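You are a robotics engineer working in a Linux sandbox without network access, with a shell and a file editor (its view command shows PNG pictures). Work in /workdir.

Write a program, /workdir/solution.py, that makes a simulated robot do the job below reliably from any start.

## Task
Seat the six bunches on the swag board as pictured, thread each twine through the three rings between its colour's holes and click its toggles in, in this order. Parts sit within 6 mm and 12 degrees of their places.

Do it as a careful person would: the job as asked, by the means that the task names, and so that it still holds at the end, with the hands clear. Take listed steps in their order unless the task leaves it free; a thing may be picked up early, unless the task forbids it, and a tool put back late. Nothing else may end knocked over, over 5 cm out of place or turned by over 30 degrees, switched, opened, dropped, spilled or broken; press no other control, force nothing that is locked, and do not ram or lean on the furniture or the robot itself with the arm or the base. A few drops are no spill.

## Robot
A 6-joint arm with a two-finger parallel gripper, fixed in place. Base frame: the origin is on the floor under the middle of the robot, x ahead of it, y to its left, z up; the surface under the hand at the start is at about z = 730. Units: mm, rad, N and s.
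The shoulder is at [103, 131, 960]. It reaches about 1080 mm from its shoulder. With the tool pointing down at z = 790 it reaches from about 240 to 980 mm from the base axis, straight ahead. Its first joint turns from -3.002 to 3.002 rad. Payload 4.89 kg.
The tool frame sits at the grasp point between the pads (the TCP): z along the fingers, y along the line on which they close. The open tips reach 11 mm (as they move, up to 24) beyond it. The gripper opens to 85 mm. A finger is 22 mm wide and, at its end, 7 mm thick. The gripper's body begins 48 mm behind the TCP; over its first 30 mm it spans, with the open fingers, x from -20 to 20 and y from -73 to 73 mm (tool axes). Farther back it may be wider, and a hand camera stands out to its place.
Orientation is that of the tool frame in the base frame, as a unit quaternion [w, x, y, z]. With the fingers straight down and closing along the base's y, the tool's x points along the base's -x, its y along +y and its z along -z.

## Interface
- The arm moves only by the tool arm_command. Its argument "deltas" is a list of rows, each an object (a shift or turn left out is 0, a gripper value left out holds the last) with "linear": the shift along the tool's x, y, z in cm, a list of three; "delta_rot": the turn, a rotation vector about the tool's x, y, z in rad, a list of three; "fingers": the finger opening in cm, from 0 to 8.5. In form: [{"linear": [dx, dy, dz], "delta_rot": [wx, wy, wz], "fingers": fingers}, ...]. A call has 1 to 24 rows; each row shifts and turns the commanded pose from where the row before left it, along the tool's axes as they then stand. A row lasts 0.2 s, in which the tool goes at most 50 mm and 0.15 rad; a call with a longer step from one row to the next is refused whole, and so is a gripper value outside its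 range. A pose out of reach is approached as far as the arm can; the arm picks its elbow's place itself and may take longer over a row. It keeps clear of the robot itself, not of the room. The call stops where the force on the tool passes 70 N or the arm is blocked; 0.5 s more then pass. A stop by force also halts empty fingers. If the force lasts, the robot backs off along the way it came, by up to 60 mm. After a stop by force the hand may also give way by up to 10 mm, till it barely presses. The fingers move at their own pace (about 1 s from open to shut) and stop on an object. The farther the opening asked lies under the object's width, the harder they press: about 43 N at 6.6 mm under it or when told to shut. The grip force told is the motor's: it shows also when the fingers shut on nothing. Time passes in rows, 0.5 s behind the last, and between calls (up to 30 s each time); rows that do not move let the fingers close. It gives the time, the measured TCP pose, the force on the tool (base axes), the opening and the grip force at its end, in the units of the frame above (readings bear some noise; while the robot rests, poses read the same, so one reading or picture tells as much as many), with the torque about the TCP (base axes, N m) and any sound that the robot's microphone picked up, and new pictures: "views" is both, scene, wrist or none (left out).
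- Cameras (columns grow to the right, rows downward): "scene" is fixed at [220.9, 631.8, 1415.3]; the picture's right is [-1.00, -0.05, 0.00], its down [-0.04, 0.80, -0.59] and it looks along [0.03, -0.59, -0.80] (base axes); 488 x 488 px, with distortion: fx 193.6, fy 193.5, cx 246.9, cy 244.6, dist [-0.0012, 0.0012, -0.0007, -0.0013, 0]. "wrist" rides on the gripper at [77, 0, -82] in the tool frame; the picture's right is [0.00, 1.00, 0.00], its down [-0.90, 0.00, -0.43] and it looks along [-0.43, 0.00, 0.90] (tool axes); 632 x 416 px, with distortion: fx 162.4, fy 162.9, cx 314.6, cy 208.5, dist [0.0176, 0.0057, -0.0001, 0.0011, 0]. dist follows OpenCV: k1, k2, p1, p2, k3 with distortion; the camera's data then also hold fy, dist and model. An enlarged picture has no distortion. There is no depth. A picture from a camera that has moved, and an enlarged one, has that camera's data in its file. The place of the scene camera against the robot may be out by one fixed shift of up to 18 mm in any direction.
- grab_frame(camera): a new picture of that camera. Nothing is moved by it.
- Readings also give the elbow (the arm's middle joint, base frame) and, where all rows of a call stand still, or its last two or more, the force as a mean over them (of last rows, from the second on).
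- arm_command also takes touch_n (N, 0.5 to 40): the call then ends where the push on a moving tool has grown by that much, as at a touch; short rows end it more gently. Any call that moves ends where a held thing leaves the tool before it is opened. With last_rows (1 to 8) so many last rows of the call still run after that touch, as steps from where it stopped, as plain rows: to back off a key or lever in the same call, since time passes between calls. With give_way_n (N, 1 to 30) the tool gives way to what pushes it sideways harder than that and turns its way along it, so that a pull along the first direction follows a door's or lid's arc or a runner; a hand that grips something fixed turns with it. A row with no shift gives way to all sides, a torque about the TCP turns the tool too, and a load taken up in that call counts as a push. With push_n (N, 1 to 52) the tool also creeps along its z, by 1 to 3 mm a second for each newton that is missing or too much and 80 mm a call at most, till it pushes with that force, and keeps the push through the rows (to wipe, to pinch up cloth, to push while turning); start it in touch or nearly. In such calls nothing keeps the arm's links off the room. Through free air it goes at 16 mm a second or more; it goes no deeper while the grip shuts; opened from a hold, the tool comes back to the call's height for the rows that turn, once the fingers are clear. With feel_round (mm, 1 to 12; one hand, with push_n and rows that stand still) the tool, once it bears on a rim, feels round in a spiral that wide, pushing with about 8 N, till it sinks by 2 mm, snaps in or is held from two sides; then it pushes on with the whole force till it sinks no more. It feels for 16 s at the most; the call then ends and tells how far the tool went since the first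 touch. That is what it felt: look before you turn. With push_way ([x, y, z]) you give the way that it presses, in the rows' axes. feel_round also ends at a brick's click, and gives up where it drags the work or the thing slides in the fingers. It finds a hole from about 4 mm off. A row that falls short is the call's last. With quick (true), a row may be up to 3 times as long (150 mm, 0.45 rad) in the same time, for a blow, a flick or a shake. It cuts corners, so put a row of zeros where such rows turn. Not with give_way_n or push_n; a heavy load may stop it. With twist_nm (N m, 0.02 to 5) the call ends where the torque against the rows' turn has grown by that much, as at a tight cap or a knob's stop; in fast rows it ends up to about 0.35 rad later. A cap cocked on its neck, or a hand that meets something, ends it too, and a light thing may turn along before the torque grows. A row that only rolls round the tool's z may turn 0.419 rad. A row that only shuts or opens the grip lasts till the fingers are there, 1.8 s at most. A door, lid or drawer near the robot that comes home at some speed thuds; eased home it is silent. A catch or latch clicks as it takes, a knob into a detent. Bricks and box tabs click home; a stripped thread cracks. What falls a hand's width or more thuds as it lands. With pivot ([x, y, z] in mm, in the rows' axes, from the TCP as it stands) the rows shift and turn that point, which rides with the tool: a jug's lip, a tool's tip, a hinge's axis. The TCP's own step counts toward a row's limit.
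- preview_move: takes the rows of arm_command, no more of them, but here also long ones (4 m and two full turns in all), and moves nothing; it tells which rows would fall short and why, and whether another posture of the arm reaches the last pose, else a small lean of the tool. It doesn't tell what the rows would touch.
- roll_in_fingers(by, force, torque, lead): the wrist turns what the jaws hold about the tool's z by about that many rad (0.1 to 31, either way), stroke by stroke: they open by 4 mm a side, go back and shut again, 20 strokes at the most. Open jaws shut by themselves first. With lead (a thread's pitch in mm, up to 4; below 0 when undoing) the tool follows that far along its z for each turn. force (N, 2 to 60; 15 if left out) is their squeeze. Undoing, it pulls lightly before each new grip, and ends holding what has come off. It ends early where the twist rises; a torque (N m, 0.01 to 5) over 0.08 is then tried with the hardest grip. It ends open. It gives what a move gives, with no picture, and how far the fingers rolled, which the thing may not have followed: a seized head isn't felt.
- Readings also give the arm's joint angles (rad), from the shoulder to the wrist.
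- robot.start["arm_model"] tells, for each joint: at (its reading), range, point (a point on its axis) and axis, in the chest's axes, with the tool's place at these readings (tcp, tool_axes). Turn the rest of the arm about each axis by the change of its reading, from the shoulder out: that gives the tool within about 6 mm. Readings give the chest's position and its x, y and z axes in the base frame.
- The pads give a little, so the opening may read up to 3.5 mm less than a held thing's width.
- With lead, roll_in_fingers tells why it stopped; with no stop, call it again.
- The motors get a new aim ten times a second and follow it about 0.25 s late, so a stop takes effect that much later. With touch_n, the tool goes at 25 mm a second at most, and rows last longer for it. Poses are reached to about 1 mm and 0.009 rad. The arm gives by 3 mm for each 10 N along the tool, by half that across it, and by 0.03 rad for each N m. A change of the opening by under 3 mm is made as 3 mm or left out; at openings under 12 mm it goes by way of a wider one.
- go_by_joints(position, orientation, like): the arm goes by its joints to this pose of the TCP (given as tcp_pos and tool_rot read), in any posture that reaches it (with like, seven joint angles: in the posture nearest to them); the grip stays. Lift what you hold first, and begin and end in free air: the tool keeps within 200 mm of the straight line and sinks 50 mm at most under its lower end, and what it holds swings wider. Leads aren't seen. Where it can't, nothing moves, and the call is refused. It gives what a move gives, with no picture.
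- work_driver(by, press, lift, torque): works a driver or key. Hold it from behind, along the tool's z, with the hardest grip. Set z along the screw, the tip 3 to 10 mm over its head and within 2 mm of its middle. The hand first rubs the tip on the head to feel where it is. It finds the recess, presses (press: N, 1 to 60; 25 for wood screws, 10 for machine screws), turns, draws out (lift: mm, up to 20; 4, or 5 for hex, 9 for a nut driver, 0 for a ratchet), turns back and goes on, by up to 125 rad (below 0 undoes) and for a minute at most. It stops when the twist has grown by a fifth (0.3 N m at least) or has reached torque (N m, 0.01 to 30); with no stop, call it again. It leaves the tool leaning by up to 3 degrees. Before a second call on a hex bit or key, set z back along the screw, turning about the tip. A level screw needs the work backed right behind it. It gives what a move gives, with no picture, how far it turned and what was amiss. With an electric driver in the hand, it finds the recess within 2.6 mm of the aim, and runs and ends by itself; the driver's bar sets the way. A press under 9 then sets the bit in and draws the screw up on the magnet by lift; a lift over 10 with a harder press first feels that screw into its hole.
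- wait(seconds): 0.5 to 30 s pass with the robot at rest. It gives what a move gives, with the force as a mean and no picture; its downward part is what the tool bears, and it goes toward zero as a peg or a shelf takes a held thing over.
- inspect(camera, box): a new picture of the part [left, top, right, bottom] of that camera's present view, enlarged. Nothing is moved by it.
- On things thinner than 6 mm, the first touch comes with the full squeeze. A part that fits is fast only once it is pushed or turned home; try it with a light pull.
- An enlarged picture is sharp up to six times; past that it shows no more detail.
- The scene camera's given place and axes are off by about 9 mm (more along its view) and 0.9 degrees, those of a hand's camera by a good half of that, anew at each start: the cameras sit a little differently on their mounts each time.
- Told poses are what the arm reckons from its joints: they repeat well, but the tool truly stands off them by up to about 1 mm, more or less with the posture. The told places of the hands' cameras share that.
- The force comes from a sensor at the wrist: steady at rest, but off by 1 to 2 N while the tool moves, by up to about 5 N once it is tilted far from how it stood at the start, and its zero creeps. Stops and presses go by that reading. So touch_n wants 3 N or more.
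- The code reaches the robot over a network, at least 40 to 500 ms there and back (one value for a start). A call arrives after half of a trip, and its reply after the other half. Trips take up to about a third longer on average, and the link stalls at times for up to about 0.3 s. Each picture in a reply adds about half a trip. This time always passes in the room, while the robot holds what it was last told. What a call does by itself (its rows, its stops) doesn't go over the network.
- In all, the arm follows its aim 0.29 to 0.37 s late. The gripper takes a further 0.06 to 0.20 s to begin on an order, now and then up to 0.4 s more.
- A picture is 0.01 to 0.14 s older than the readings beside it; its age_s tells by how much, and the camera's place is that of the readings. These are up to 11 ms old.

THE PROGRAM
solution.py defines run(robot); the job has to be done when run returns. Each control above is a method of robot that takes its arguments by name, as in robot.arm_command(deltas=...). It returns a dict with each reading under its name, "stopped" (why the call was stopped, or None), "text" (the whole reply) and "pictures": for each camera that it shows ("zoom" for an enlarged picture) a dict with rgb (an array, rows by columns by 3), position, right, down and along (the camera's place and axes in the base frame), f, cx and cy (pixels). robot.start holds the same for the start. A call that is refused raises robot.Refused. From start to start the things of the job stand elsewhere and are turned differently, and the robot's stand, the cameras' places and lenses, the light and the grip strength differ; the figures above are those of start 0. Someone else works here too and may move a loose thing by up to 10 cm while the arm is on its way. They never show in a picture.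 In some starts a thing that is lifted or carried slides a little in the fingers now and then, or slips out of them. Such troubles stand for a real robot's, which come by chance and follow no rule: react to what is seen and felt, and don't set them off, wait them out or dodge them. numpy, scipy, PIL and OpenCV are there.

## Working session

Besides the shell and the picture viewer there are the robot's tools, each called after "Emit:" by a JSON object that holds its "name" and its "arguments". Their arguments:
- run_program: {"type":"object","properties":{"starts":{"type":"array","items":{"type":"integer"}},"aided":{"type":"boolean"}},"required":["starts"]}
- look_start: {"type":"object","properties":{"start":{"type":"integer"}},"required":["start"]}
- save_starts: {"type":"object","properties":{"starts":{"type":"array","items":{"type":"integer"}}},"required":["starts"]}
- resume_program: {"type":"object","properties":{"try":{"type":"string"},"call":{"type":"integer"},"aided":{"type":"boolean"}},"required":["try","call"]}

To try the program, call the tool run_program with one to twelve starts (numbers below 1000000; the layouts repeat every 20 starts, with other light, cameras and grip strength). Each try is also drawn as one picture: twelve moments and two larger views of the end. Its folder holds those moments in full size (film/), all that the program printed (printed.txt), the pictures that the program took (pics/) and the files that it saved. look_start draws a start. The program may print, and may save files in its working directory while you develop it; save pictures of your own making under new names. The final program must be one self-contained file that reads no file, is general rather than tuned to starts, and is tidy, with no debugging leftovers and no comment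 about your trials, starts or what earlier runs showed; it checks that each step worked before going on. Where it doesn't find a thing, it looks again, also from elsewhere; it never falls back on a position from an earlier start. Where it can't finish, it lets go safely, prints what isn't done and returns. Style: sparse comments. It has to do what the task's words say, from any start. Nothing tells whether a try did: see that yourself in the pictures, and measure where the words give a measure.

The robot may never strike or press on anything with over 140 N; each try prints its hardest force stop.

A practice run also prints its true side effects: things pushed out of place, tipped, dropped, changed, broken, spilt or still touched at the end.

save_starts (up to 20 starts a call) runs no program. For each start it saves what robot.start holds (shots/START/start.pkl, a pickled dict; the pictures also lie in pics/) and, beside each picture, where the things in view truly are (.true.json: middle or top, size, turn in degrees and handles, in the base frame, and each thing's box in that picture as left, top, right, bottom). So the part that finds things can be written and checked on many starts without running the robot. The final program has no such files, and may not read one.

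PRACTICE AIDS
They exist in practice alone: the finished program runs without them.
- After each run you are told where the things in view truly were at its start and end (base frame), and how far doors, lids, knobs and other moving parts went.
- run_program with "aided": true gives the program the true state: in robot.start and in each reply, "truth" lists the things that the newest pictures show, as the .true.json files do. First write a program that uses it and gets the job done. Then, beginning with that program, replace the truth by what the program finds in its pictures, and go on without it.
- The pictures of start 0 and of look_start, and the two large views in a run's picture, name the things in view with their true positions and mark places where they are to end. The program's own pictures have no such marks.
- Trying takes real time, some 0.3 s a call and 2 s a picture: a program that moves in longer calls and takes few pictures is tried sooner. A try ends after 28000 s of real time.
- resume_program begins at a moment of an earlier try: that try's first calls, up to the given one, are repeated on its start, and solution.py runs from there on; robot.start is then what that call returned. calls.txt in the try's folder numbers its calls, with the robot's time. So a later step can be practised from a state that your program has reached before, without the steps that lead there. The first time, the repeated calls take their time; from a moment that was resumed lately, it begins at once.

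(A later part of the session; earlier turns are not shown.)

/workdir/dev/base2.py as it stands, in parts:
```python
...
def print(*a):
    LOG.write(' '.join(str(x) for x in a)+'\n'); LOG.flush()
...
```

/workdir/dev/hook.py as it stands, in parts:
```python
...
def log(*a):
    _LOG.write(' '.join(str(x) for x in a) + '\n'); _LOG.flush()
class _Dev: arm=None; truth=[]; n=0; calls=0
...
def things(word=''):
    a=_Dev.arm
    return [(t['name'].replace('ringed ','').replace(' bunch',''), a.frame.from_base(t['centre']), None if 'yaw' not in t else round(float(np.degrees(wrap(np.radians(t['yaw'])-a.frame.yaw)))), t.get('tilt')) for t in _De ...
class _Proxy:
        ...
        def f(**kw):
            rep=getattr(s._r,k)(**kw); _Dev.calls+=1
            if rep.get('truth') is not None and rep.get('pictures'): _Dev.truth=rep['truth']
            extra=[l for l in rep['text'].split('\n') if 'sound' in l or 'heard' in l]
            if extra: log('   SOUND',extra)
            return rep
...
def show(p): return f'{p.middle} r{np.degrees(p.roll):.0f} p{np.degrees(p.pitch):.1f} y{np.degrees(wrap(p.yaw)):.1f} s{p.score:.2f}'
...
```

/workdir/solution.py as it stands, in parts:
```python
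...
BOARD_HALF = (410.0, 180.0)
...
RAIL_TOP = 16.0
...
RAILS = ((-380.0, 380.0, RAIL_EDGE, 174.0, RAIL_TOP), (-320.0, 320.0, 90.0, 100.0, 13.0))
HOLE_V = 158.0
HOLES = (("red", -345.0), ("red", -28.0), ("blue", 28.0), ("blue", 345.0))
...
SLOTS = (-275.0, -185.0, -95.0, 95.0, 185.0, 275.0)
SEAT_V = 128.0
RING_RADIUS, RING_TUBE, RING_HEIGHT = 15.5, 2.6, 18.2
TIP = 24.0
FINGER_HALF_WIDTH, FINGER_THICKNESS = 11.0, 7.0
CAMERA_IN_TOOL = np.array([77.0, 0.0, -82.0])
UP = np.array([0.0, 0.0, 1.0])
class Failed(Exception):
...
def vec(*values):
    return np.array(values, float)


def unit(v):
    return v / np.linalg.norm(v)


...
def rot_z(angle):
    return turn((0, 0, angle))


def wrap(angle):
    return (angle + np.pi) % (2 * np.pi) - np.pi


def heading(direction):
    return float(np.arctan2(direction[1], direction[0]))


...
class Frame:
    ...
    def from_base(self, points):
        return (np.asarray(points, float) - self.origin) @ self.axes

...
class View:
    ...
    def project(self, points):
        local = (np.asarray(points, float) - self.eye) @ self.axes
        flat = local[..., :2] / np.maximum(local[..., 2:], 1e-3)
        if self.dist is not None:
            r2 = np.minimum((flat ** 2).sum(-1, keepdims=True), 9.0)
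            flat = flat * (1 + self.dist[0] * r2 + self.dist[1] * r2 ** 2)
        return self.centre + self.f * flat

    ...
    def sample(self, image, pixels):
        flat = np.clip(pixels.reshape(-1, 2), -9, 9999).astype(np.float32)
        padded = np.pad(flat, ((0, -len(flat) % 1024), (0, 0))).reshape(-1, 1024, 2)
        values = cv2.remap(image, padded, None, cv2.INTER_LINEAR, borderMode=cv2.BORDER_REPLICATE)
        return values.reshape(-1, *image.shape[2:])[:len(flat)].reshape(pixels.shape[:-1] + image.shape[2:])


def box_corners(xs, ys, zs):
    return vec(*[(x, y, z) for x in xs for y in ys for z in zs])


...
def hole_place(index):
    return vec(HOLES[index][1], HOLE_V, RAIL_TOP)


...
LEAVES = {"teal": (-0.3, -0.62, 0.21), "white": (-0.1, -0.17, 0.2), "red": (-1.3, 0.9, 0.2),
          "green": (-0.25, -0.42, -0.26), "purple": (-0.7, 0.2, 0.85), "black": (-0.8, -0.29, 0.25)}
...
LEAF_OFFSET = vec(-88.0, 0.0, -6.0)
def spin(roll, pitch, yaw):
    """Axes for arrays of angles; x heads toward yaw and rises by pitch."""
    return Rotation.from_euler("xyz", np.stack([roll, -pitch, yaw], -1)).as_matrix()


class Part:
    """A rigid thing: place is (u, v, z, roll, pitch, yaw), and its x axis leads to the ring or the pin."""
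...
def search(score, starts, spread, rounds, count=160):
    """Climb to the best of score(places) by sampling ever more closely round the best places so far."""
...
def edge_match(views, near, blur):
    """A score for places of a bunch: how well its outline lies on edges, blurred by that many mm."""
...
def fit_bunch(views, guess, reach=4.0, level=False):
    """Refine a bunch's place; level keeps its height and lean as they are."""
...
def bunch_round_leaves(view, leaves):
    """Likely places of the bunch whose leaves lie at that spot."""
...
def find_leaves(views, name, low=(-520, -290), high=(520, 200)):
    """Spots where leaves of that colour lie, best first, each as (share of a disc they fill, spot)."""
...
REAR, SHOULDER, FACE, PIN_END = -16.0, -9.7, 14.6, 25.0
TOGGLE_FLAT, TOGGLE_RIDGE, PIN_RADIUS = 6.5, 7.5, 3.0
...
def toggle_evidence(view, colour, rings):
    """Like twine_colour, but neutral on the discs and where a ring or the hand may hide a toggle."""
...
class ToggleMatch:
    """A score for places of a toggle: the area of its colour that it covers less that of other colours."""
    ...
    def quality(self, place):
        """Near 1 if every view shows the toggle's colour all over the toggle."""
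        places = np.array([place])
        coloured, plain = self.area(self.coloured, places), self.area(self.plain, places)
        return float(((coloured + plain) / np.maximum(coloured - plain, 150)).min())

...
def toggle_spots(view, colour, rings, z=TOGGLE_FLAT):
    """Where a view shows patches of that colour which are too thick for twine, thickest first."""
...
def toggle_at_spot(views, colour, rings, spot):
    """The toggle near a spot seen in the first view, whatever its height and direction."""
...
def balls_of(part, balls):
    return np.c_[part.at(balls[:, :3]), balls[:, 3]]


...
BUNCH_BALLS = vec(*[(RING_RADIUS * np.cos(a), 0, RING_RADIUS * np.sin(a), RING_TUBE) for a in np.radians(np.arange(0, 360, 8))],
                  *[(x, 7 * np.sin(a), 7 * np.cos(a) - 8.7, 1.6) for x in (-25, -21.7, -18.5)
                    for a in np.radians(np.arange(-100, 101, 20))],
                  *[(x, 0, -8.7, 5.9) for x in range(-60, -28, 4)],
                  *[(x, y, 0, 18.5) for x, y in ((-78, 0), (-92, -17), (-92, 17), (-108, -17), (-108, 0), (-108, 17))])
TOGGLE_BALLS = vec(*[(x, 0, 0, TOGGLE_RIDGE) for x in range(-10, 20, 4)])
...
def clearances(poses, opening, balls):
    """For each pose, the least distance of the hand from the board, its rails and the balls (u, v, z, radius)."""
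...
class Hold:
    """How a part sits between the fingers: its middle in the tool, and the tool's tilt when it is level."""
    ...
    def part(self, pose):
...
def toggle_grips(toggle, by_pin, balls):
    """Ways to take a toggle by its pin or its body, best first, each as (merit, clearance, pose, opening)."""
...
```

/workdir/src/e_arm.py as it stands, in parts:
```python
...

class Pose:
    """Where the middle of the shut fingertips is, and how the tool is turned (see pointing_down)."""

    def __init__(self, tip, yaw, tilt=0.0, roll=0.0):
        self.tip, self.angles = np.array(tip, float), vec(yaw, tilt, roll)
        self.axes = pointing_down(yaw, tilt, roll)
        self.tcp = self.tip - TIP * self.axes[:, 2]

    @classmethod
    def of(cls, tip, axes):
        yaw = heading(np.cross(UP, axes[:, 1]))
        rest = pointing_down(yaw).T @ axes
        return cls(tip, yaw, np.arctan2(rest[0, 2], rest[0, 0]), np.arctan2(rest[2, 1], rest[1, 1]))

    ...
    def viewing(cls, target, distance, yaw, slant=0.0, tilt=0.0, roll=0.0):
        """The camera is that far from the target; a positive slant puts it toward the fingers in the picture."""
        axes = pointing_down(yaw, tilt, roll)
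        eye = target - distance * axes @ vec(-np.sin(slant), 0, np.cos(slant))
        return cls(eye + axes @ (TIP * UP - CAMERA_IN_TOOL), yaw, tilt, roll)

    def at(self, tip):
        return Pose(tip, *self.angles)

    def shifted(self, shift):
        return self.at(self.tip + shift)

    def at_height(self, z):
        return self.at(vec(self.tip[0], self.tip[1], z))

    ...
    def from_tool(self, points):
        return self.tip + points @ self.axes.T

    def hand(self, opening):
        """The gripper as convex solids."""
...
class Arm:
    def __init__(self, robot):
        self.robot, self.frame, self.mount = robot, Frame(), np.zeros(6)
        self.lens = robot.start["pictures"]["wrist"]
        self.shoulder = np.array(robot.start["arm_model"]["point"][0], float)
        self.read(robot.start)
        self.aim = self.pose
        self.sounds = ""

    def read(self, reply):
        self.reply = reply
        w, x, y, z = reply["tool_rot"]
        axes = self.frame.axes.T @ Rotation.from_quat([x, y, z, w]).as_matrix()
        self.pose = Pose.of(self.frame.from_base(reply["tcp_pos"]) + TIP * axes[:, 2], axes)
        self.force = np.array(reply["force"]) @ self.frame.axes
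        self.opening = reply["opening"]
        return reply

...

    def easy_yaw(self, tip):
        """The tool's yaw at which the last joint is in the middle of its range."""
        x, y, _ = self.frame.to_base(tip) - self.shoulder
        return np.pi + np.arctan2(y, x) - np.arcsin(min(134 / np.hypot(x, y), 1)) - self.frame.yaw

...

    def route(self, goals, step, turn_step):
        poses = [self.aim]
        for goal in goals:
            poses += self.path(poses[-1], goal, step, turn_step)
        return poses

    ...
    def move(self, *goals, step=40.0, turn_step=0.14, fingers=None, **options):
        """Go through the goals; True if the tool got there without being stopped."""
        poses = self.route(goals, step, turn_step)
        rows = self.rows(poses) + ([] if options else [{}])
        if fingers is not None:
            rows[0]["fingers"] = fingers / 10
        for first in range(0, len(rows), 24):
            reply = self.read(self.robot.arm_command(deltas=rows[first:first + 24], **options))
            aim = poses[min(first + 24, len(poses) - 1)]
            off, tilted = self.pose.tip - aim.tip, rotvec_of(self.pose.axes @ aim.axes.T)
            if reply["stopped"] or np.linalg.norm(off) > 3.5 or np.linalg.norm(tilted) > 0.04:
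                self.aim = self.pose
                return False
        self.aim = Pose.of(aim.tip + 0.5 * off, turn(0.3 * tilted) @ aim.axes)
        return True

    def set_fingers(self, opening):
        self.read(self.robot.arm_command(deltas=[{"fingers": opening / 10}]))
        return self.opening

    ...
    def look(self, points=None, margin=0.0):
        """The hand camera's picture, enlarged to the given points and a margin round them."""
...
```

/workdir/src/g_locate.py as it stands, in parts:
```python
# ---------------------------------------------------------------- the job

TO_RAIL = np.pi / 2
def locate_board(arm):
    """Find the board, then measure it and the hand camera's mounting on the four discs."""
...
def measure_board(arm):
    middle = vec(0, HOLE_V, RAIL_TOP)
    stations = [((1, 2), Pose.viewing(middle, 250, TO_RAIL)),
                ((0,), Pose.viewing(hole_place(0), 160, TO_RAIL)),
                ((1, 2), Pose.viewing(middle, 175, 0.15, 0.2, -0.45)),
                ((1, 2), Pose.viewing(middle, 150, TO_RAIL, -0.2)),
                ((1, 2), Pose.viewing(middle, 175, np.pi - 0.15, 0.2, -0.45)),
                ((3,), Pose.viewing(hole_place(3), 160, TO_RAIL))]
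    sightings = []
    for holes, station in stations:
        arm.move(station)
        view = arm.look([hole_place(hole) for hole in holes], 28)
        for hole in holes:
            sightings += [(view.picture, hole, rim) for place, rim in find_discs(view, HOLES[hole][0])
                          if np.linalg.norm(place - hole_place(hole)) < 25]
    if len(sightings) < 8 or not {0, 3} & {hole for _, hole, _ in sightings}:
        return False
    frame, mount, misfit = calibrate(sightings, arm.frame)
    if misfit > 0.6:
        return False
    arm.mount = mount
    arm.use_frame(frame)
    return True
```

```bash
cd /workdir && python3 - <<'EOF'
p='src/e_arm.py'; s=open(p).read()
a=s.index('    def easy_yaw'); b=s.index('    def route')
s=s[:a]+'''    def wrist(self, pose):
        """The middle of the wrist, and the direction from there to the forearm's end."""
        middle = pose.tcp - WRIST_LENGTH * pose.axes[:, 2]
        x, y, _ = middle - self.frame.from_base(self.shoulder)
        pan = np.arctan2(y, x) - np.arcsin(min(WRIST_ASIDE / np.hypot(x, y), 1))
        return middle, unit(np.cross(vec(-np.sin(pan), np.cos(pan), 0), pose.axes[:, 2]))

    def twist(self, pose):
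        """How far the last joint is from the middle of its range."""
        inward = self.wrist(pose)[1] @ pose.axes
        return float(np.arctan2(inward[1], inward[0]))

    def in_range(self, pose):
        twist = self.twist(pose)
        return Pose(pose.tip, pose.angles[0] - twist + np.clip(twist, -TWIST_LIMIT, TWIST_LIMIT), *pose.angles[1:])

    def can(self, *goals):
        """Whether the arm can go through the goals with its forearm well above the work."""
        if any(middle[2] + WRIST_LINK * inward[2] < FOREARM_HEIGHT for middle, inward in map(self.wrist, goals)):
            return False
        rows = self.rows(self.route(goals, 250.0, 0.55))
        return len(rows) <= 24 and "short" not in self.robot.preview_move(deltas=rows)["text"]

    def path(self, start, goal, step, turn_step):
        change = goal.angles - start.angles
        twisted = self.twist(goal) - self.twist(start)
        change[0] = twisted + wrap(change[0] - twisted)
        way = np.linalg.norm(goal.tip - start.tip) + TIP * np.abs(change[1:]).sum()
        way += TIP * abs(change[0]) * max(np.abs(start.angles[1:]).sum(), np.abs(goal.angles[1:]).sum())
        count = int(np.ceil(max(way / step, np.abs(change).sum() / turn_step, 1)))
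        return [Pose(start.tip + (goal.tip - start.tip) * share, *(start.angles + change * share))
                for share in np.arange(1, count + 1) / count]

'''+s[b:]
s=s.replace('''class Pose:''','''WRIST_LENGTH, WRIST_ASIDE, WRIST_LINK = 242.0, 134.0, 100.0
TWIST_LIMIT = 3.0
FOREARM_HEIGHT = 92.0


class Pose:''').replace('''the arm

WRIST''','''the arm

WRIST''')
s=s.replace('''            if reply["stopped"] or np.linalg.norm(off) > 3.5 or np.linalg.norm(tilted) > 0.04:
                self.aim = self.pose
                return False''','''            if reply["stopped"] or np.linalg.norm(off) > 3.5 or np.linalg.norm(tilted) > 0.04:
                pressing = not reply["stopped"] and np.linalg.norm(self.force) > 7
                self.aim = aim if pressing else self.pose
                return False''')
s=s.replace('''        self.sounds = ""\n''','')
s=s.replace('''        self.opening = reply["opening"]
''','''        self.opening = reply["opening"]
''')
open(p,'w').write(s)
p='src/g_locate.py'; s=open(p).read()
s=s.replace('# ---------------------------------------------------------------- the job','# ---------------------------------------------------------------- measuring the board')
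s=s.replace('0.15, 0.2, -0.45)),\n                ((1, 2), Pose.viewing(middle, 150','0.15, 0.2, -0.45)),\n                ((1, 2), Pose.viewing(middle, 150')
open(p,'w').write(s)
EOF
cat > src/h_job.py <<'EOF'
# ---------------------------------------------------------------- the job

CRUISE = 66.0
SEAT_HEIGHT = 17.8
STEEP = np.radians(52)
TOGGLE_SECTIONS = vec((REAR, 4.0), (SHOULDER, TOGGLE_FLAT), (FACE, TOGGLE_FLAT), (PIN_END, PIN_RADIUS))
# For each twine: the hole of the toggle that leads, that of the other, and its bunches in the order of threading.
TWINES = {"red": (1, 0, ("teal", "white", "red")), "blue": (2, 3, ("black", "purple", "green"))}


def level(yaw):
    return vec(np.cos(yaw), np.sin(yaw), 0)


def apart(a, b):
    return float(np.linalg.norm((a - b)[:2]))


def seat_of(name):
    return Part((SLOTS[list(LEAVES).index(name)], SEAT_V, SEAT_HEIGHT, 0, 0, TO_RAIL))


def is_seated(name, bunch):
    off = bunch.place - seat_of(name).place
    off[3:] = np.degrees(wrap(off[3:]))
    return bool((np.abs(off - vec(0, 0.8, 0, 0, 0, 0)) < (2.5, 3.0, 2.2, 12, 4.5, 5)).all())


def side_of(hole):
    return np.sign(HOLES[hole][1])


def standing_in(hole, lift=0.0):
    return Part((*(hole_place(hole) + (FACE + lift) * UP), 0, -np.pi / 2, 0))


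def lying_flat(toggle):
    """The toggle set square on the board or on the rail, or None if it does not lie so."""
    for floor in (0.0, RAIL_TOP):
        if abs(toggle.middle[2] - floor - TOGGLE_FLAT - 0.5) < 3.0 and abs(toggle.pitch) < 0.14:
            return Part((*toggle.middle[:2], floor + TOGGLE_FLAT, 0, 0, toggle.yaw), toggle.score)
    return None


def crossing(toggle, ring):
    """Where along its length a toggle passes through a ring, or None."""
    normal = ring.axes[:, 1]
    if abs(toggle.axis @ normal) < 0.4:
        return None
    along = (ring.middle - toggle.middle) @ normal / (toggle.axis @ normal)
    inside = np.linalg.norm(toggle.at((along, 0, 0)) - ring.middle) < RING_RADIUS - 2
    return along if inside and REAR - 3 < along < PIN_END + 3 else None


class Job:
    def __init__(self, robot):
        self.arm = Arm(robot)
        self.overview = []
        self.bunches, self.toggles = {}, {}
        self.seated, self.threaded, self.clicked = set(), set(), set()

    # ------------------------------------------------------------ moving and looking

    def obstacles(self, but=None):
        return np.vstack([np.zeros((0, 4))]
                         + [balls_of(part, BUNCH_BALLS) for name, part in self.bunches.items() if name != but]
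                         + [balls_of(part, TOGGLE_BALLS) for hole, part in self.toggles.items() if hole != but])

    def way_to(self, goal):
        start = self.arm.aim
        return [start.at_height(max(start.tip[2], CRUISE - 4)), goal.at_height(max(goal.tip[2], CRUISE - 4)), goal]

    def go(self, goal, fingers=None):
        way = self.way_to(self.arm.in_range(goal))
        way = [pose for pose, last in zip(way, [self.arm.aim] + way) if pose is way[1] or abs(pose.tip[2] - last.tip[2]) > 1]
        return self.arm.move(*way, fingers=fingers)

    def look_at(self, target, yaw, aside, margin, distance=160.0):
        pose = Pose.viewing(target + aside * level(yaw + np.pi / 2), distance, yaw, 0.12)
        self.go(pose.at_height(max(pose.tip[2], CRUISE)), fingers=26)
        return self.arm.look(target, margin)

    def survey(self, shift=0.0):
        self.overview = []
        for side in (-1, 1):
            self.go(Pose((side * (210 + shift), -100 + shift, 200), TO_RAIL), fingers=26)
            self.overview.append(self.arm.look(box_corners((-side * 30, side * 480), (-250, 180), (0,))))

    def take(self, part, grip, opening, widths, still_there):
        """Close the fingers on a part; how it is then held, or None."""
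        arm = self.arm
        grip = arm.in_range(grip)
        closing = grip.axes[:, 1]
        back = unit(UP - closing[2] * closing)
        above = grip.shifted(back * max(30, 48 - grip.tip[2]) / back[2])
        if not self.go(above, fingers=opening) or not still_there(arm.look(part.middle, 40)):
            return None
        arm.move(grip, step=5, touch_n=4)
        if np.linalg.norm(arm.pose.tip - grip.tip) < 2.2:
            if widths[0] < arm.set_fingers(0) < widths[1]:
                return Hold(arm.pose, part)
            arm.set_fingers(opening)
        arm.move(above, step=12)
        return None

    def carry(self, *goals, **options):
        """Move with a part in the fingers; False if it was lost or the move was stopped."""
        width = self.arm.opening
        return self.arm.move(*map(self.arm.in_range, goals), **options) and abs(self.arm.opening - width) < 2.5

    def release(self, opening):
        arm = self.arm
        arm.set_fingers(opening)
        back = -arm.aim.axes[:, 2]
        arm.move(arm.aim.shifted(back * np.clip((50 - arm.aim.tip[2]) / back[2], 30, 55)), step=12)

    # ------------------------------------------------------------ the bunches

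    def measure_bunch(self, guess):
        target = guess.at((-18, 0, 0))
        yaw = guess.yaw + np.pi * (abs(self.arm.twist(Pose(guess.middle, guess.yaw))) > 2.2)
        bunch = fit_bunch([self.look_at(target, yaw, aside, 48) for aside in (-70, 70)], guess, 6.0)
        return bunch if bunch.score > 0.5 else None

    def leaf_spots(self, name):
        spots = [(share * (1 if (np.abs(spot[:2]) < BOARD_HALF).all() else 0.45), spot)
                 for share, spot in find_leaves(self.overview, name)
                 if all(apart(spot, seat_of(other).at(LEAF_OFFSET)) > 40 for other in self.seated - {name})]
        return [spot for _, spot in sorted(spots, key=lambda pair: -pair[0])]

    def bunch_at(self, name, spot):
        """The bunch of that colour whose leaves lie near a spot, or None."""
        view = self.look_at(spot, TO_RAIL, 35, 125, 200.0)
        shares = {other: find_leaves([view], other, spot - 70, spot + 70)[:1] for other in LEAVES}
        if not shares[name]:
            return None
        share, leaves = shares[name][0]
        if any(found and found[0][0] > share and apart(found[0][1], leaves) < 25 for found in shares.values()):
            return None
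        guess = bunch_round_leaves(view, leaves)[0]
        return self.measure_bunch(guess) if guess.score > 0.3 else None

    def find_bunch(self, name):
        if name in self.bunches:
            bunch = self.bunch_at(name, self.bunches[name].at(LEAF_OFFSET))
            if bunch:
                return bunch
            self.survey()
        for attempt in range(3):
            for spot in self.leaf_spots(name)[:attempt + 1]:
                bunch = self.bunch_at(name, spot)
                if bunch:
                    return bunch
            self.survey(-40.0 * attempt)
        raise Failed(f"the {name} bunch was not found")

    def place_bunch(self, name, bunch):
        arm, seat = self.arm, seat_of(name)
        roll = np.clip(bunch.roll, -0.6, 0.6) * (abs(bunch.roll) > 0.15)
        axes = spin(roll, 0 * roll, bunch.yaw) @ np.diag([1.0, -1.0, -1.0])
        grip = Pose.of(bunch.middle - 2 * axes[:, 2], axes)
        if grip.from_tool(CAMERA_IN_TOOL)[1] < -BOARD_HALF[1] - 40:
            grip = Pose.of(grip.tip, axes @ rot_z(np.pi))
        hold = self.take(bunch, grip, 26, (3.0, 7.0),
                         lambda view: edge_match([view], bunch.middle, 2.0)(bunch.place[None])[0] > 0.2)
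        if hold is None:
            return
        down = hold.pose(seat.middle, seat.yaw)
        lift = 46 if apart(bunch.middle, seat.middle) > 15 or abs(wrap(bunch.yaw - seat.yaw)) > 0.3 else 20
        if self.carry(arm.aim.at_height(down.tip[2] + lift), step=15) and self.carry(down.shifted(lift * UP), step=30):
            self.carry(down.shifted(18 * UP), step=15)
        if arm.opening > 3:
            self.carry(arm.aim.at_height(down.tip[2] - 2), step=4, touch_n=5)
        self.bunches[name] = hold.part(arm.pose)
        self.release(20)

    def seat(self, name):
        for _ in range(7):
            bunch = self.measure_bunch(self.bunches[name]) if name in self.bunches else None
            self.bunches[name] = bunch = bunch or self.find_bunch(name)
            if is_seated(name, bunch):
                self.seated.add(name)
                return
            self.seated.discard(name)
            self.place_bunch(name, bunch)
        raise Failed(f"the {name} bunch would not go into its seat")

    def seat_all(self):
        self.survey()
        while len(self.seated) < len(LEAVES):
            waiting = [name for name in LEAVES if name not in self.seated]
            spots = {name: spot for name in waiting for spot in self.leaf_spots(name)[:1]}
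            self.seat(max(waiting, key=lambda name: min(
                [130] + [apart(spot, seat_of(name).at(LEAF_OFFSET)) for other, spot in spots.items() if other != name])))

    # ------------------------------------------------------------ the toggles

    def toggle_spots_in(self, views, hole, z=TOGGLE_FLAT):
        colour, rings = HOLES[hole][0], list(self.bunches.values())
        others = [part.middle for other, part in self.toggles.items() if other != hole and HOLES[other][0] == colour]
        return [spot for view in views for spot in toggle_spots(view, colour, rings, z)
                if (np.abs(spot[:2]) < vec(*BOARD_HALF) + 70).all() and all(apart(spot, other) > 20 for other in others)
                and all(apart(spot, bunch.at(LEAF_OFFSET)) > 45 for bunch in rings)]

    def measure_toggle(self, hole, near, yaw):
        for _ in range(3):
            first = self.look_at(near, yaw, -48, 42)
            spot = min(self.toggle_spots_in([first], hole, near[2]), key=lambda spot: apart(spot, near), default=None)
            if spot is None:
                return None
            if apart(spot, near) < 20:
                views = [first, self.look_at(spot, yaw, 48, 42)]
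                toggle = toggle_at_spot(views, HOLES[hole][0], list(self.bunches.values()), spot)
                if toggle.score > 0.72:
                    return toggle
                spot, yaw = (toggle.middle if toggle.score > 0.4 else spot), yaw + 0.6
            near = spot
        return None

    def toggle_candidates(self, hole):
        near = self.toggles[hole].middle
        yield near
        yield from sorted(self.toggle_spots_in([self.look_at(near, TO_RAIL, 30, 140, 220.0)], hole),
                          key=lambda spot: apart(spot, near))[:2]
        for shift in (0.0, 60.0):
            self.survey(shift)
            yield from sorted(self.toggle_spots_in(self.overview, hole), key=lambda spot: apart(spot, near))[:3]

    def find_toggle(self, hole):
        yaw = self.toggles[hole].yaw
        for spot in self.toggle_candidates(hole):
            toggle = self.measure_toggle(hole, spot, yaw)
            if toggle:
                self.toggles[hole] = toggle
                return toggle
        raise Failed(f"a {HOLES[hole][0]} toggle was not found")

    def find_twine(self, colour):
        """Tell its two toggles apart: the one nearer to the rings will lead."""
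        lead, tail, _ = TWINES[colour]
        for attempt in range(4):
            spots = self.toggle_spots_in(self.overview, lead)
            spots = [spot for i, spot in enumerate(spots) if all(apart(spot, other) > 20 for other in spots[:i])]
            if len(spots) >= 2:
                for hole, spot in zip((lead, tail), sorted(spots[:2], key=lambda spot: abs(spot[0]))):
                    self.toggles[hole] = Part((*spot, 0, 0, -TO_RAIL))
                return
            self.survey(30.0 * attempt)
        raise Failed(f"the {colour} twine was not found")

    def take_toggle(self, hole, toggle, grip, by_pin=False, opening=21.0):
        def still_there(view):
            return ToggleMatch([view], HOLES[hole][0], list(self.bunches.values()), toggle.middle).quality(toggle.place) > 0.3
        return self.take(toggle, grip, opening, (4.5, 7.5) if by_pin else (11.5, 16.5), still_there)

    def let_toggle_go(self, hole, hold):
        self.toggles[hole] = hold.part(self.arm.pose)
        self.release(max(self.arm.opening + 4.5, 12))

    def lay(self, hole, hold, spot, yaw):
        """Lay a held toggle down on the level surface at a spot, with the least drop."""
        pitches = np.radians(np.arange(-32, 33, 4))
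        lifts = 0.4 - (np.sin(pitches)[:, None] * TOGGLE_SECTIONS[:, 0] - np.cos(pitches)[:, None] * TOGGLE_SECTIONS[:, 1]).min(1)
        poses = [hold.pose(spot + lift * UP, yaw, pitch) for lift, pitch in zip(lifts, pitches)]
        extra = np.maximum(1.2 - clearances(poses, self.arm.opening + 5, self.obstacles(hole)), 0)
        best = np.argmin(lifts + extra)
        down = poses[best].shifted(extra[best] * UP)
        if self.carry(down.at_height(max(down.tip[2] + 9, self.arm.aim.tip[2])), down.shifted(9 * UP), step=12):
            self.carry(down, step=4, touch_n=4)
        self.let_toggle_go(hole, hold)

    def fetch(self, hole, toggle, spot, yaw):
        """Take a toggle in whatever way there is room for, and lay it where it can be taken properly."""
        toggle = lying_flat(toggle) or toggle
        balls = self.obstacles(hole)
        grips = [(*grip, by_pin) for by_pin in (False, True) for grip in toggle_grips(toggle, by_pin, balls)[:6]]
        for _, gap, grip, opening, by_pin in sorted(grips, key=lambda grip: -grip[0]):
            if gap > -1.0 and self.arm.can(*self.way_to(self.arm.in_range(grip))):
                hold = self.take_toggle(hole, toggle, grip, by_pin, opening)
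                if hold and self.carry(self.arm.aim.at_height(50), step=10):
                    self.lay(hole, hold, spot, yaw)
                elif hold:
                    self.let_toggle_go(hole, hold)
                return
        raise Failed(f"a {HOLES[hole][0]} toggle lies where the fingers cannot take it")

    def feed(self, hole, toggle, ring):
        """Take a toggle by its rear and leave it in a ring, pin first; False if it does not lie right for that."""
        arm, side, toggle = self.arm, side_of(hole), lying_flat(toggle)
        if toggle is None:
            return False
        grip = Pose(toggle.at((-1.5 - FINGER_HALF_WIDTH, 0, -3)), toggle.yaw)
        if clearances([grip], 21, self.obstacles(hole))[0] < 0.5 or not arm.can(*self.way_to(arm.in_range(grip))):
            return False
        hold = self.take_toggle(hole, toggle, grip)
        if hold is None:
            return True
        ahead = heading((-side, 0))
        middle = vec(ring.middle[0], ring.middle[1] - 0.3, RAIL_TOP + 4.3)
        before = middle + vec(36 * side, 0, 0)
        way = [arm.aim.at_height(27)]
        if apart(toggle.middle, before) > 70:
            lane = side * (SLOTS[-1] + 75)
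            height = 30 if min(abs(toggle.middle[0]), abs(before[0]) + 25) > SLOTS[-1] + 55 else 52
            way = [arm.aim.at_height(height - 3)]
            if abs(ring.middle[0]) > SLOTS[-2] + 20:
                way += [hold.pose(vec(lane, 0, height), ahead + wrap(toggle.yaw - ahead) / 2),
                        hold.pose(vec(lane - 10 * side, middle[1] - 4, height), ahead)]
        way += [hold.pose(before, ahead).at_height(way[0].tip[2]), hold.pose(before, ahead)]
        end = hold.pose(middle, ahead)
        end.tip[0] = ring.middle[0] + side * (FINGER_HALF_WIDTH + RING_TUBE + 1.3)
        if self.carry(way[0], step=10) and self.carry(*way[1:], step=18):
            self.carry(end.at(end.tip), step=4, touch_n=4)
            if arm.opening > 11 and abs(arm.pose.tip[0] - end.tip[0]) > 3.5:
                self.carry(way[-1], way[-2], step=8)
                self.lay(hole, hold, *self.landing(hole, ring.middle[0] + side * 46))
                return True
        self.let_toggle_go(hole, hold)
        return True

    @staticmethod
    def landing(hole, u):
        """Where a toggle is laid between rings, and its heading there; past the last ring it turns to the robot."""
        side = side_of(hole)
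        if abs(u) > SLOTS[-1]:
            return vec(side * (SLOTS[-1] + 80), 60, 0), TO_RAIL + side * 0.9
        return vec(u, HOLE_V - 1.5, RAIL_TOP), TO_RAIL + side * (0.6 if abs(u) < SLOTS[3] else np.pi / 2)

    def draw(self, hole, toggle, ring):
        """Take a toggle that rests in a ring, draw it out on the side where it was taken and lay it on the rail."""
        arm, side, balls = self.arm, side_of(hole), self.obstacles(hole)
        grips = [(*grip, True) for grip in toggle_grips(toggle, True, balls)[:1]]
        if not grips or grips[0][1] < 0.5:
            grips += [(*grip, False) for grip in toggle_grips(toggle, False, balls)[:1]]
        _, gap, grip, opening, by_pin = max(grips, key=lambda grip: grip[0])
        if gap < -1.0:
            raise Failed(f"a {HOLES[hole][0]} toggle is caught in a ring")
        hold = self.take_toggle(hole, toggle, grip, by_pin, opening)
        if hold is None:
            return
        out = np.sign(grip.tip[0] - ring.middle[0])
        along = crossing(toggle, ring)
        length = along - REAR if out * toggle.axis[0] > 0 else PIN_END - along
        slope = unit(vec(out, 0, max(toggle.axis[2] * np.sign(out * toggle.axis[0]), 0)))
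        start, clear = arm.aim, (length + 3) * slope + 3 * UP
        if self.carry(start.shifted(4 * slope + 2 * UP), start.shifted(clear), start.shifted(clear + vec(16 * out, 0, 0)), step=5):
            self.carry(arm.aim.at_height(max(arm.aim.tip[2], 30)), step=10)
            self.lay(hole, hold, *self.landing(hole, ring.middle[0] + out * 44))
        else:
            self.let_toggle_go(hole, hold)

    def thread(self, colour):
        lead, _, names = TWINES[colour]
        side = side_of(lead)
        self.find_twine(colour)
        toggle = self.find_toggle(lead)
        for name in names:
            ring = self.bunches[name]
            for _ in range(12):
                if crossing(toggle, ring) is not None:
                    self.draw(lead, toggle, ring)
                elif side * (toggle.middle[0] - ring.middle[0]) < 0 and toggle.middle[1] > RAILS[1][2]:
                    break
                elif not self.feed(lead, toggle, ring):
                    self.fetch(lead, toggle, *self.landing(lead, ring.middle[0] + side * 46))
                toggle = self.find_toggle(lead)
            else:
                raise Failed(f"the {colour} twine would not go through the ring of the {name} bunch")
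        self.threaded.add(colour)

    # ------------------------------------------------------------ the holes

    def lift_in_hole(self, hole):
        """How far a toggle that stands in its hole is from home, or None if none stands there."""
        home = standing_in(hole)
        views = [self.look_at(home.middle, TO_RAIL, aside, 34, 140.0) for aside in (-115, 115)]
        match = ToggleMatch(views, HOLES[hole][0], list(self.bunches.values()), home.middle)
        starts = [standing_in(hole, lift).place + vec(0, 0, 0, roll, 0, 0) for lift in (0, 2, 4, 7) for roll in (0, 0.35, 0.7)]
        place, _ = search(match, vec(*starts), vec(0.8, 0.8, 1.5, 0.15, 0, 0), 8, 80)
        upright = match.quality(place) > 0.6 and apart(place, home.middle) < 4
        return place[2] - home.middle[2] if upright else None

    def steep_grip(self, hole, toggle):
        """A grip from behind, so that a quarter turn of the wrist stands the toggle on its pin; or None."""
        toggle = lying_flat(toggle)
        if toggle is None:
            return None
        grip = self.arm.in_range(Pose((0, 0, 0), toggle.yaw, STEEP))
        grip = self.arm.in_range(grip.at(toggle.at((-3, 0, -5)) + FINGER_HALF_WIDTH * grip.axes[:, 0]))
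        if clearances([grip], 21, self.obstacles(hole))[0] > 0.8 and self.arm.can(*self.way_to(grip)):
            return grip
        return None

    def way_to_hole(self, hole, hold):
        """Poses that bring a held toggle upright over its hole, with the hand leaning where there is room."""
        arm, side = self.arm, side_of(hole)
        over = standing_in(hole, PIN_END - FACE + 4).middle
        outer = abs(over[0]) > SLOTS[-1]
        toggle = hold.part(arm.pose)
        way = [hold.pose(vec(*toggle.middle[:2], 64), toggle.yaw, -hold.lean)]
        for turned in np.radians((0, 25, -25, 50, -50, 75, -75, 100, -100, 130, -130, 160, -160)):
            yaw = TO_RAIL + side * (-turned if outer else np.radians(115) + turned)
            near = vec(side * (SLOTS[-1] + 78), 100, 64) if outer else vec(*over[:2], 64)
            ends = [hold.pose(near, yaw, -hold.lean), hold.pose(over + 18 * UP, yaw, -np.pi / 2), hold.pose(over, yaw, -np.pi / 2)]
            down = ends[-1].shifted(-14 * UP)
            if (abs(arm.twist(down)) < TWIST_LIMIT and clearances([down], 22, self.obstacles(hole))[0] > 2
                    and arm.can(*way, *ends, down, down.shifted(-45 * down.axes[:, 2]))):
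                return way + ends
        raise Failed(f"the arm cannot stand a toggle over a {HOLES[hole][0]} hole")

    def insert(self, hole, hold):
        """Put a held toggle's pin into its hole and push; False if the pin is still out and the toggle in hand."""
        arm = self.arm
        way = self.way_to_hole(hole, hold)
        if not self.carry(*way, step=22):
            return arm.opening < 11
        bottom = arm.aim.shifted(-30 * UP)

        def depth():
            return RAIL_TOP - hold.part(arm.pose).at((PIN_END, 0, 0))[2]

        self.carry(bottom, step=1.5, touch_n=8)
        if depth() < 4 and arm.opening > 11:
            arm.feel_round(-UP)
        if depth() < 4 and arm.opening > 11:
            self.carry(way[-2], way[-3], step=12)
            return False
        self.carry(arm.aim.shifted(-22 * UP), step=1.5, touch_n=22)
        return True

    def press_home(self, hole):
        """Press on the shoulders of a toggle that stands in its hole, with the twine between the fingers."""
        arm, top = self.arm, standing_in(hole, 4).at((REAR, 0, 0))
        views = [self.look_at(top, TO_RAIL, aside, 34, 130.0) for aside in (-100, 100)]
        yaws = np.radians(np.arange(0, 360, 15))
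        points = top + vec(*[[radius * level(yaw) + rise * UP for radius in (7, 10, 13) for rise in (-2, 2, 6, 10)] for yaw in yaws])
        seen = np.min([view.sample(toggle_evidence(view, HOLES[hole][0], []), view.project(points)) for view in views], 0)
        yaw = yaws[seen.sum(1).argmax()]
        above = min((Pose(top + 22 * UP, yaw + flip) for flip in (0, np.pi)), key=lambda pose: abs(arm.twist(pose)))
        self.go(above, fingers=9.5)
        arm.move(above.shifted(-38 * UP), step=2, touch_n=24)
        arm.move(above, step=8, fingers=16)

    def plug(self, hole):
        outer = abs(HOLES[hole][1]) > SLOTS[-1]
        landing = self.landing(hole, side_of(hole) * (SLOTS[-1] + 46 if outer else SLOTS[3] - 44))
        for _ in range(8):
            if apart(self.toggles[hole].middle, hole_place(hole)) < 8:
                lift = self.lift_in_hole(hole)
                if lift is not None:
                    self.toggles[hole] = standing_in(hole, lift)
                    if lift < 2.0:
                        self.clicked.add(hole)
                        return
                    self.press_home(hole)
                    continue
            toggle = self.find_toggle(hole)
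            grip = self.steep_grip(hole, toggle)
            if grip is None:
                self.fetch(hole, toggle, *landing)
                continue
            hold = self.take_toggle(hole, lying_flat(toggle), grip)
            if hold is None:
                continue
            if not self.carry(self.arm.aim.shifted(22 * UP), step=10) or self.insert(hole, hold):
                self.toggles[hole] = hold.part(self.arm.pose)
                self.release(22)
            else:
                self.lay(hole, hold, *landing)
        raise Failed(f"a {HOLES[hole][0]} toggle would not click in")

    def work(self):
        locate_board(self.arm)
        self.seat_all()
        self.survey()
        for colour in TWINES:
            self.thread(colour)
        for lead, tail, _ in TWINES.values():
            self.plug(tail)
            self.plug(lead)
        self.go(Pose((0, 0, 180), TO_RAIL))


EOF
python3 - <<'EOF'
p='/workdir/src/e_arm.py'; s=open(p).read()
s=s.replace('''    def set_fingers''','''    def feel_round(self, way):
        """Push that way and feel round in a spiral till the held thing sinks in."""
        self.read(self.robot.arm_command(deltas=[{}], push_n=8, feel_round=5, push_way=(way @ self.aim.axes).tolist()))
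        self.aim = self.pose

    def set_fingers''')
open(p,'w').write(s)
EOF
cat > dev/hook2.py <<'EOF'

def _fmt(r):
    if isinstance(r,Part): return show(r)
    if isinstance(r,Hold): return f'Hold({r.offset},{np.degrees(r.lean):.0f})'
    if isinstance(r,Pose): return f'Pose({r.tip},{np.degrees(r.angles)})'
    if isinstance(r,(float,np.floating)): return f'{r:.2f}'
    if isinstance(r,(list,tuple)): return '['+', '.join(map(_fmt,r[:4]))+']'
    if callable(r) or isinstance(r,View): return '_'
    return str(r)
def _truth_near(r):
    if not isinstance(r,Part) or not _Dev.truth: return ''
    t=min([t for t in things() if 'twine' not in t[0] and 'board' not in t[0]],key=lambda t:min(np.linalg.norm(t[1]-r.at((4.5,0,0))),np.linalg.norm(t[1]-r.at((-51.8,0,0)))+(999 if 'toggle' in t[0] else 0)),default=None)
    if t is None: return ''
    return f" | {t[0]} err {(r.at((4.5,0,0)) if 'toggle' in t[0] else r.at((-51.8,0,0)))-t[1]} {t[2]} {t[3]}"
def _trace(cls,names):
    for n in names:
        def mk(n,f):
            def g(s,*a,**k):
                if n in _ENTER: log(f'>> #{_Dev.calls} {n}',*[_fmt(x) for x in a])
                r=f(s,*a,**k)
                if n not in _ENTER or r is not None: log(f'<< #{_Dev.calls} {n} =',_fmt(r)+_truth_near(r))
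                return r
            return g
        setattr(cls,n,mk(n,getattr(cls,n)))
_ENTER={'seat','place_bunch','survey','find_bunch','fetch','feed','draw','lay','plug','insert','press_home','thread','nudge','check'}
_trace(Job,[n for n in sorted(_ENTER|{'measure_bunch','measure_toggle','take','lift_in_hole','twine_runs_through'}) if hasattr(Job,n)])
_take=Job.take
def _take2(s,part,grip,opening,widths,still):
    def st(v):
        r=still(v)
        if not r: log('NOT THERE')
        return r
    return _take(s,part,grip,opening,widths,st)
Job.take=_take2
_can=Arm.can
def _can2(s,*g):
    r=_can(s,*g)
    if not r: log('CANNOT',_fmt(g[-1]))
    return r
Arm.can=_can2
def _save(job,name):
    pickle.dump(dict(origin=job.arm.frame.origin,yaw=job.arm.frame.yaw,mount=job.arm.mount,bunches={k:v.place for k,v in job.bunches.items()},toggles={k:v.place for k,v in job.toggles.items()}),open(name,'wb'))
EOF
cat > dev/full.py <<'EOF'
def run(robot):
    job=Job(_Proxy(robot)); t0=time.process_time()
    try:
        job.work(); log('DONE')
    except Failed as e:
        log('FAILED',e); print('FAILED',e)
    except Exception:
        log('CRASH',traceback.format_exc()); print('CRASH')
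    a=job.arm
    log('FRAME',a.frame.origin.round(2).tolist(),np.degrees(a.frame.yaw),a.mount.round(4).tolist(),'cpu',time.process_time()-t0)
    a.move(a.aim.at_height(max(a.aim.tip[2],120)))
    for s in (-1,1):
        job.go(Pose((200*s,20,150),TO_RAIL)); a.look(vec((410*s,-100,0),(0,170,0)),20)
    log('END',things())
EOF
cat > dev/mk <<'EOF'
#!/bin/bash
cd /workdir; cat src/[a-h]_*.py dev/hook.py dev/hook2.py dev/${1:-full}.py > solution.py; python3 -m pyflakes solution.py 2>/dev/null | head; python3 -c "import ast;ast.parse(open('solution.py').read())"
EOF
chmod +x dev/mk; dev/mk; sed -i 's/\[a-g\]_/[a-h]_/' dev/data.py
```

```text
(no output)
```

Emit:
{"name": "run_program", "arguments": {"starts": [3,0,1,18], "aided": true}}

```text
start 3: the program ran to its end; ended at 557 s after 382 calls; force stops 0; side effects: none; picture: runs/016_start3/film.png
truly, at the start (base frame, mm): ringed willow bunch middle [590.0, -78.0, 759.0], turned 90.0 degrees; ringed bud bunch middle [590.0, 132.0, 759.0], turned 90.0 degrees; ringed berry bunch middle [590.0, -288.0, 759.0], turned 90.0 degrees; ringed fern bunch middle [590.0, 238.0, 759.0], turned 90.0 degrees; ringed heather bunch middle [590.0, -182.0, 759.0], turned 90.0 degrees; ringed eucalyptus bunch middle [590.0, 28.0, 759.0], turned 90.0 degrees; red twine middle [495.0, -390.0, 743.0]; red toggle middle [633.0, -412.0, 747.0], turned 90.0 degrees; red toggle middle [633.0, -368.0, 747.0], turned 90.0 degrees; blue twine middle [495.0, 340.0, 743.0]; blue toggle middle [633.0, 362.0, 747.0], turned 90.0 degrees; blue toggle middle [633.0, 318.0, 747.0], turned 90.0 degrees; swag board middle [495.0, -25.0, 743.0], turned 90.0 degrees
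truly, at the end (base frame, mm): ringed willow bunch middle [419.0, -301.0, 759.0], turned 90.0 degrees; ringed bud bunch middle [421.0, -210.0, 759.0], turned 91.0 degrees; ringed berry bunch middle [420.0, -121.0, 759.0], turned 89.0 degrees; ringed fern bunch middle [419.0, 70.0, 759.0], turned 90.0 degrees; ringed heather bunch middle [420.0, 159.0, 759.0], turned 90.0 degrees; ringed eucalyptus bunch middle [420.0, 249.0, 759.0], turned 90.0 degrees; red twine middle [388.0, -288.0, 751.0]; red toggle middle [336.0, -370.0, 767.0], turned -90.0 degrees; red toggle middle [366.0, -75.0, 747.0], turned -171.0 degrees; blue twine middle [430.0, 247.0, 746.0]; blue toggle middle [629.0, 361.0, 747.0], turned 96.0 degrees; blue toggle middle [343.0, 34.0, 763.0], turned 170.0 degrees; swag board middle [495.0, -25.0, 743.0], turned 90.0 degrees
CRASH

start 0: the program ran to its end; ended at 426 s after 255 calls; force stops 0; side effects: none; picture: runs/016_start0/film.png
truly, at the start (base frame, mm): ringed willow bunch middle [539.0, -366.0, 759.0], turned 45.0 degrees; ringed bud bunch middle [688.0, -218.0, 759.0], turned 45.0 degrees; ringed berry bunch middle [391.0, -515.0, 759.0], turned 45.0 degrees; ringed fern bunch middle [762.0, -143.0, 759.0], turned 45.0 degrees; ringed heather bunch middle [465.0, -440.0, 759.0], turned 45.0 degrees; ringed eucalyptus bunch middle [614.0, -292.0, 759.0], turned 45.0 degrees; red twine middle [251.0, -520.0, 743.0]; blue twine middle [767.0, -3.0, 743.0]; blue toggle middle [881.0, -86.0, 747.0], turned 45.0 degrees; blue toggle middle [850.0, -117.0, 747.0], turned 45.0 degrees; swag board middle [509.0, -262.0, 743.0], turned 45.0 degrees
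truly, at the end (base frame, mm): ringed willow bunch middle [261.0, -402.0, 759.0], turned 44.0 degrees; ringed bud bunch middle [324.0, -339.0, 759.0], turned 44.0 degrees; ringed berry bunch middle [389.0, -275.0, 759.0], turned 45.0 degrees; ringed fern bunch middle [523.0, -141.0, 759.0], turned 45.0 degrees; ringed heather bunch middle [586.0, -78.0, 759.0], turned 45.0 degrees; ringed eucalyptus bunch middle [650.0, -14.0, 759.0], turned 45.0 degrees; red twine middle [274.0, -396.0, 747.0]; red toggle middle [324.0, -619.0, 747.0], turned 31.0 degrees; red toggle middle [360.0, -181.0, 763.0], turned -173.0 degrees; blue twine middle [737.0, 22.0, 744.0]; blue toggle middle [881.0, -86.0, 747.0], turned 45.0 degrees; blue toggle middle [607.0, 17.0, 751.0], turned -52.0 degrees; swag board middle [509.0, -262.0, 743.0], turned 45.0 degrees; swag leaflet middle [809.0, -485.0, 863.0], turned -146.0 degrees
FAILED a blue toggle is caught in a ring

start 1: the program ran to its end; ended at 272 s after 184 calls; force stops 0; side effects: none; picture: runs/016_start1/film.png
truly, at the start (base frame, mm): ringed willow bunch middle [610.0, -508.0, 759.0], turned 45.0 degrees; ringed bud bunch middle [759.0, -359.0, 759.0], turned 45.0 degrees; ringed berry bunch middle [462.0, -656.0, 759.0], turned 45.0 degrees; ringed fern bunch middle [833.0, -285.0, 759.0], turned 45.0 degrees; ringed heather bunch middle [536.0, -582.0, 759.0], turned 45.0 degrees; ringed eucalyptus bunch middle [684.0, -433.0, 759.0], turned 45.0 degrees; red twine middle [322.0, -661.0, 743.0]; red toggle middle [404.0, -775.0, 747.0], turned 45.0 degrees; red toggle middle [435.0, -744.0, 747.0], turned 45.0 degrees; blue twine middle [838.0, -145.0, 743.0]; blue toggle middle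 [951.0, -227.0, 747.0], turned 45.0 degrees; blue toggle middle [920.0, -258.0, 747.0], turned 45.0 degrees
truly, at the end (base frame, mm): ringed willow bunch middle [333.0, -544.0, 759.0], turned 45.0 degrees; ringed bud bunch middle [396.0, -480.0, 759.0], turned 45.0 degrees; ringed berry bunch middle [460.0, -416.0, 759.0], turned 45.0 degrees; ringed fern bunch middle [594.0, -282.0, 759.0], turned 45.0 degrees; ringed heather bunch middle [657.0, -218.0, 759.0], turned 45.0 degrees; ringed eucalyptus bunch middle [721.0, -155.0, 759.0], turned 45.0 degrees; red twine middle [297.0, -632.0, 744.0]; red toggle middle [404.0, -775.0, 747.0], turned 45.0 degrees; red toggle middle [301.0, -502.0, 751.0], turned 150.0 degrees; blue twine middle [838.0, -145.0, 743.0]; blue toggle middle [951.0, -227.0, 747.0], turned 45.0 degrees; blue toggle middle [920.0, -258.0, 747.0], turned 45.0 degrees; swag board middle [580.0, -403.0, 743.0], turned 45.0 degrees; swag leaflet middle [948.0, -596.0, 863.0], turned -129.0 degrees
FAILED a red toggle is caught in a ring

start 18: the program ran to its end; ended at 168 s after 102 calls; force stops 0; side effects: none; picture: runs/016_start18/film.png
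truly, at the start (base frame, mm): ringed willow bunch middle [539.0, -437.0, 759.0], turned 45.0 degrees; ringed bud bunch middle [688.0, -288.0, 759.0], turned 45.0 degrees; ringed berry bunch middle [391.0, -585.0, 759.0], turned 45.0 degrees; ringed fern bunch middle [823.0, -248.0, 759.0], turned -135.0 degrees; ringed heather bunch middle [465.0, -511.0, 759.0], turned 45.0 degrees; ringed eucalyptus bunch middle [614.0, -363.0, 759.0], turned 45.0 degrees; red twine middle [251.0, -590.0, 743.0]; red toggle middle [333.0, -704.0, 747.0], turned 45.0 degrees; red toggle middle [364.0, -673.0, 747.0], turned 45.0 degrees; blue twine middle [767.0, -74.0, 743.0]; blue toggle middle [881.0, -157.0, 747.0], turned 45.0 degrees; blue toggle middle [850.0, -188.0, 747.0], turned 45.0 degrees
truly, at the end (base frame, mm): ringed willow bunch middle [261.0, -474.0, 759.0], turned 45.0 degrees; ringed bud bunch middle [324.0, -410.0, 759.0], turned 45.0 degrees; ringed berry bunch middle [388.0, -347.0, 759.0], turned 45.0 degrees; ringed fern bunch middle [823.0, -248.0, 759.0], turned -134.0 degrees; ringed heather bunch middle [465.0, -511.0, 759.0], turned 45.0 degrees; ringed eucalyptus bunch middle [614.0, -363.0, 759.0], turned 45.0 degrees; red twine middle [251.0, -590.0, 743.0]; red toggle middle [333.0, -704.0, 747.0], turned 45.0 degrees; red toggle middle [364.0, -673.0, 747.0], turned 45.0 degrees; blue twine middle [767.0, -74.0, 743.0]; blue toggle middle [881.0, -157.0, 747.0], turned 45.0 degrees; blue toggle middle [850.0, -188.0, 747.0], turned 45.0 degrees; swag board middle [509.0, -332.0, 743.0], turned 45.0 degrees
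FAILED the green bunch was not found
```

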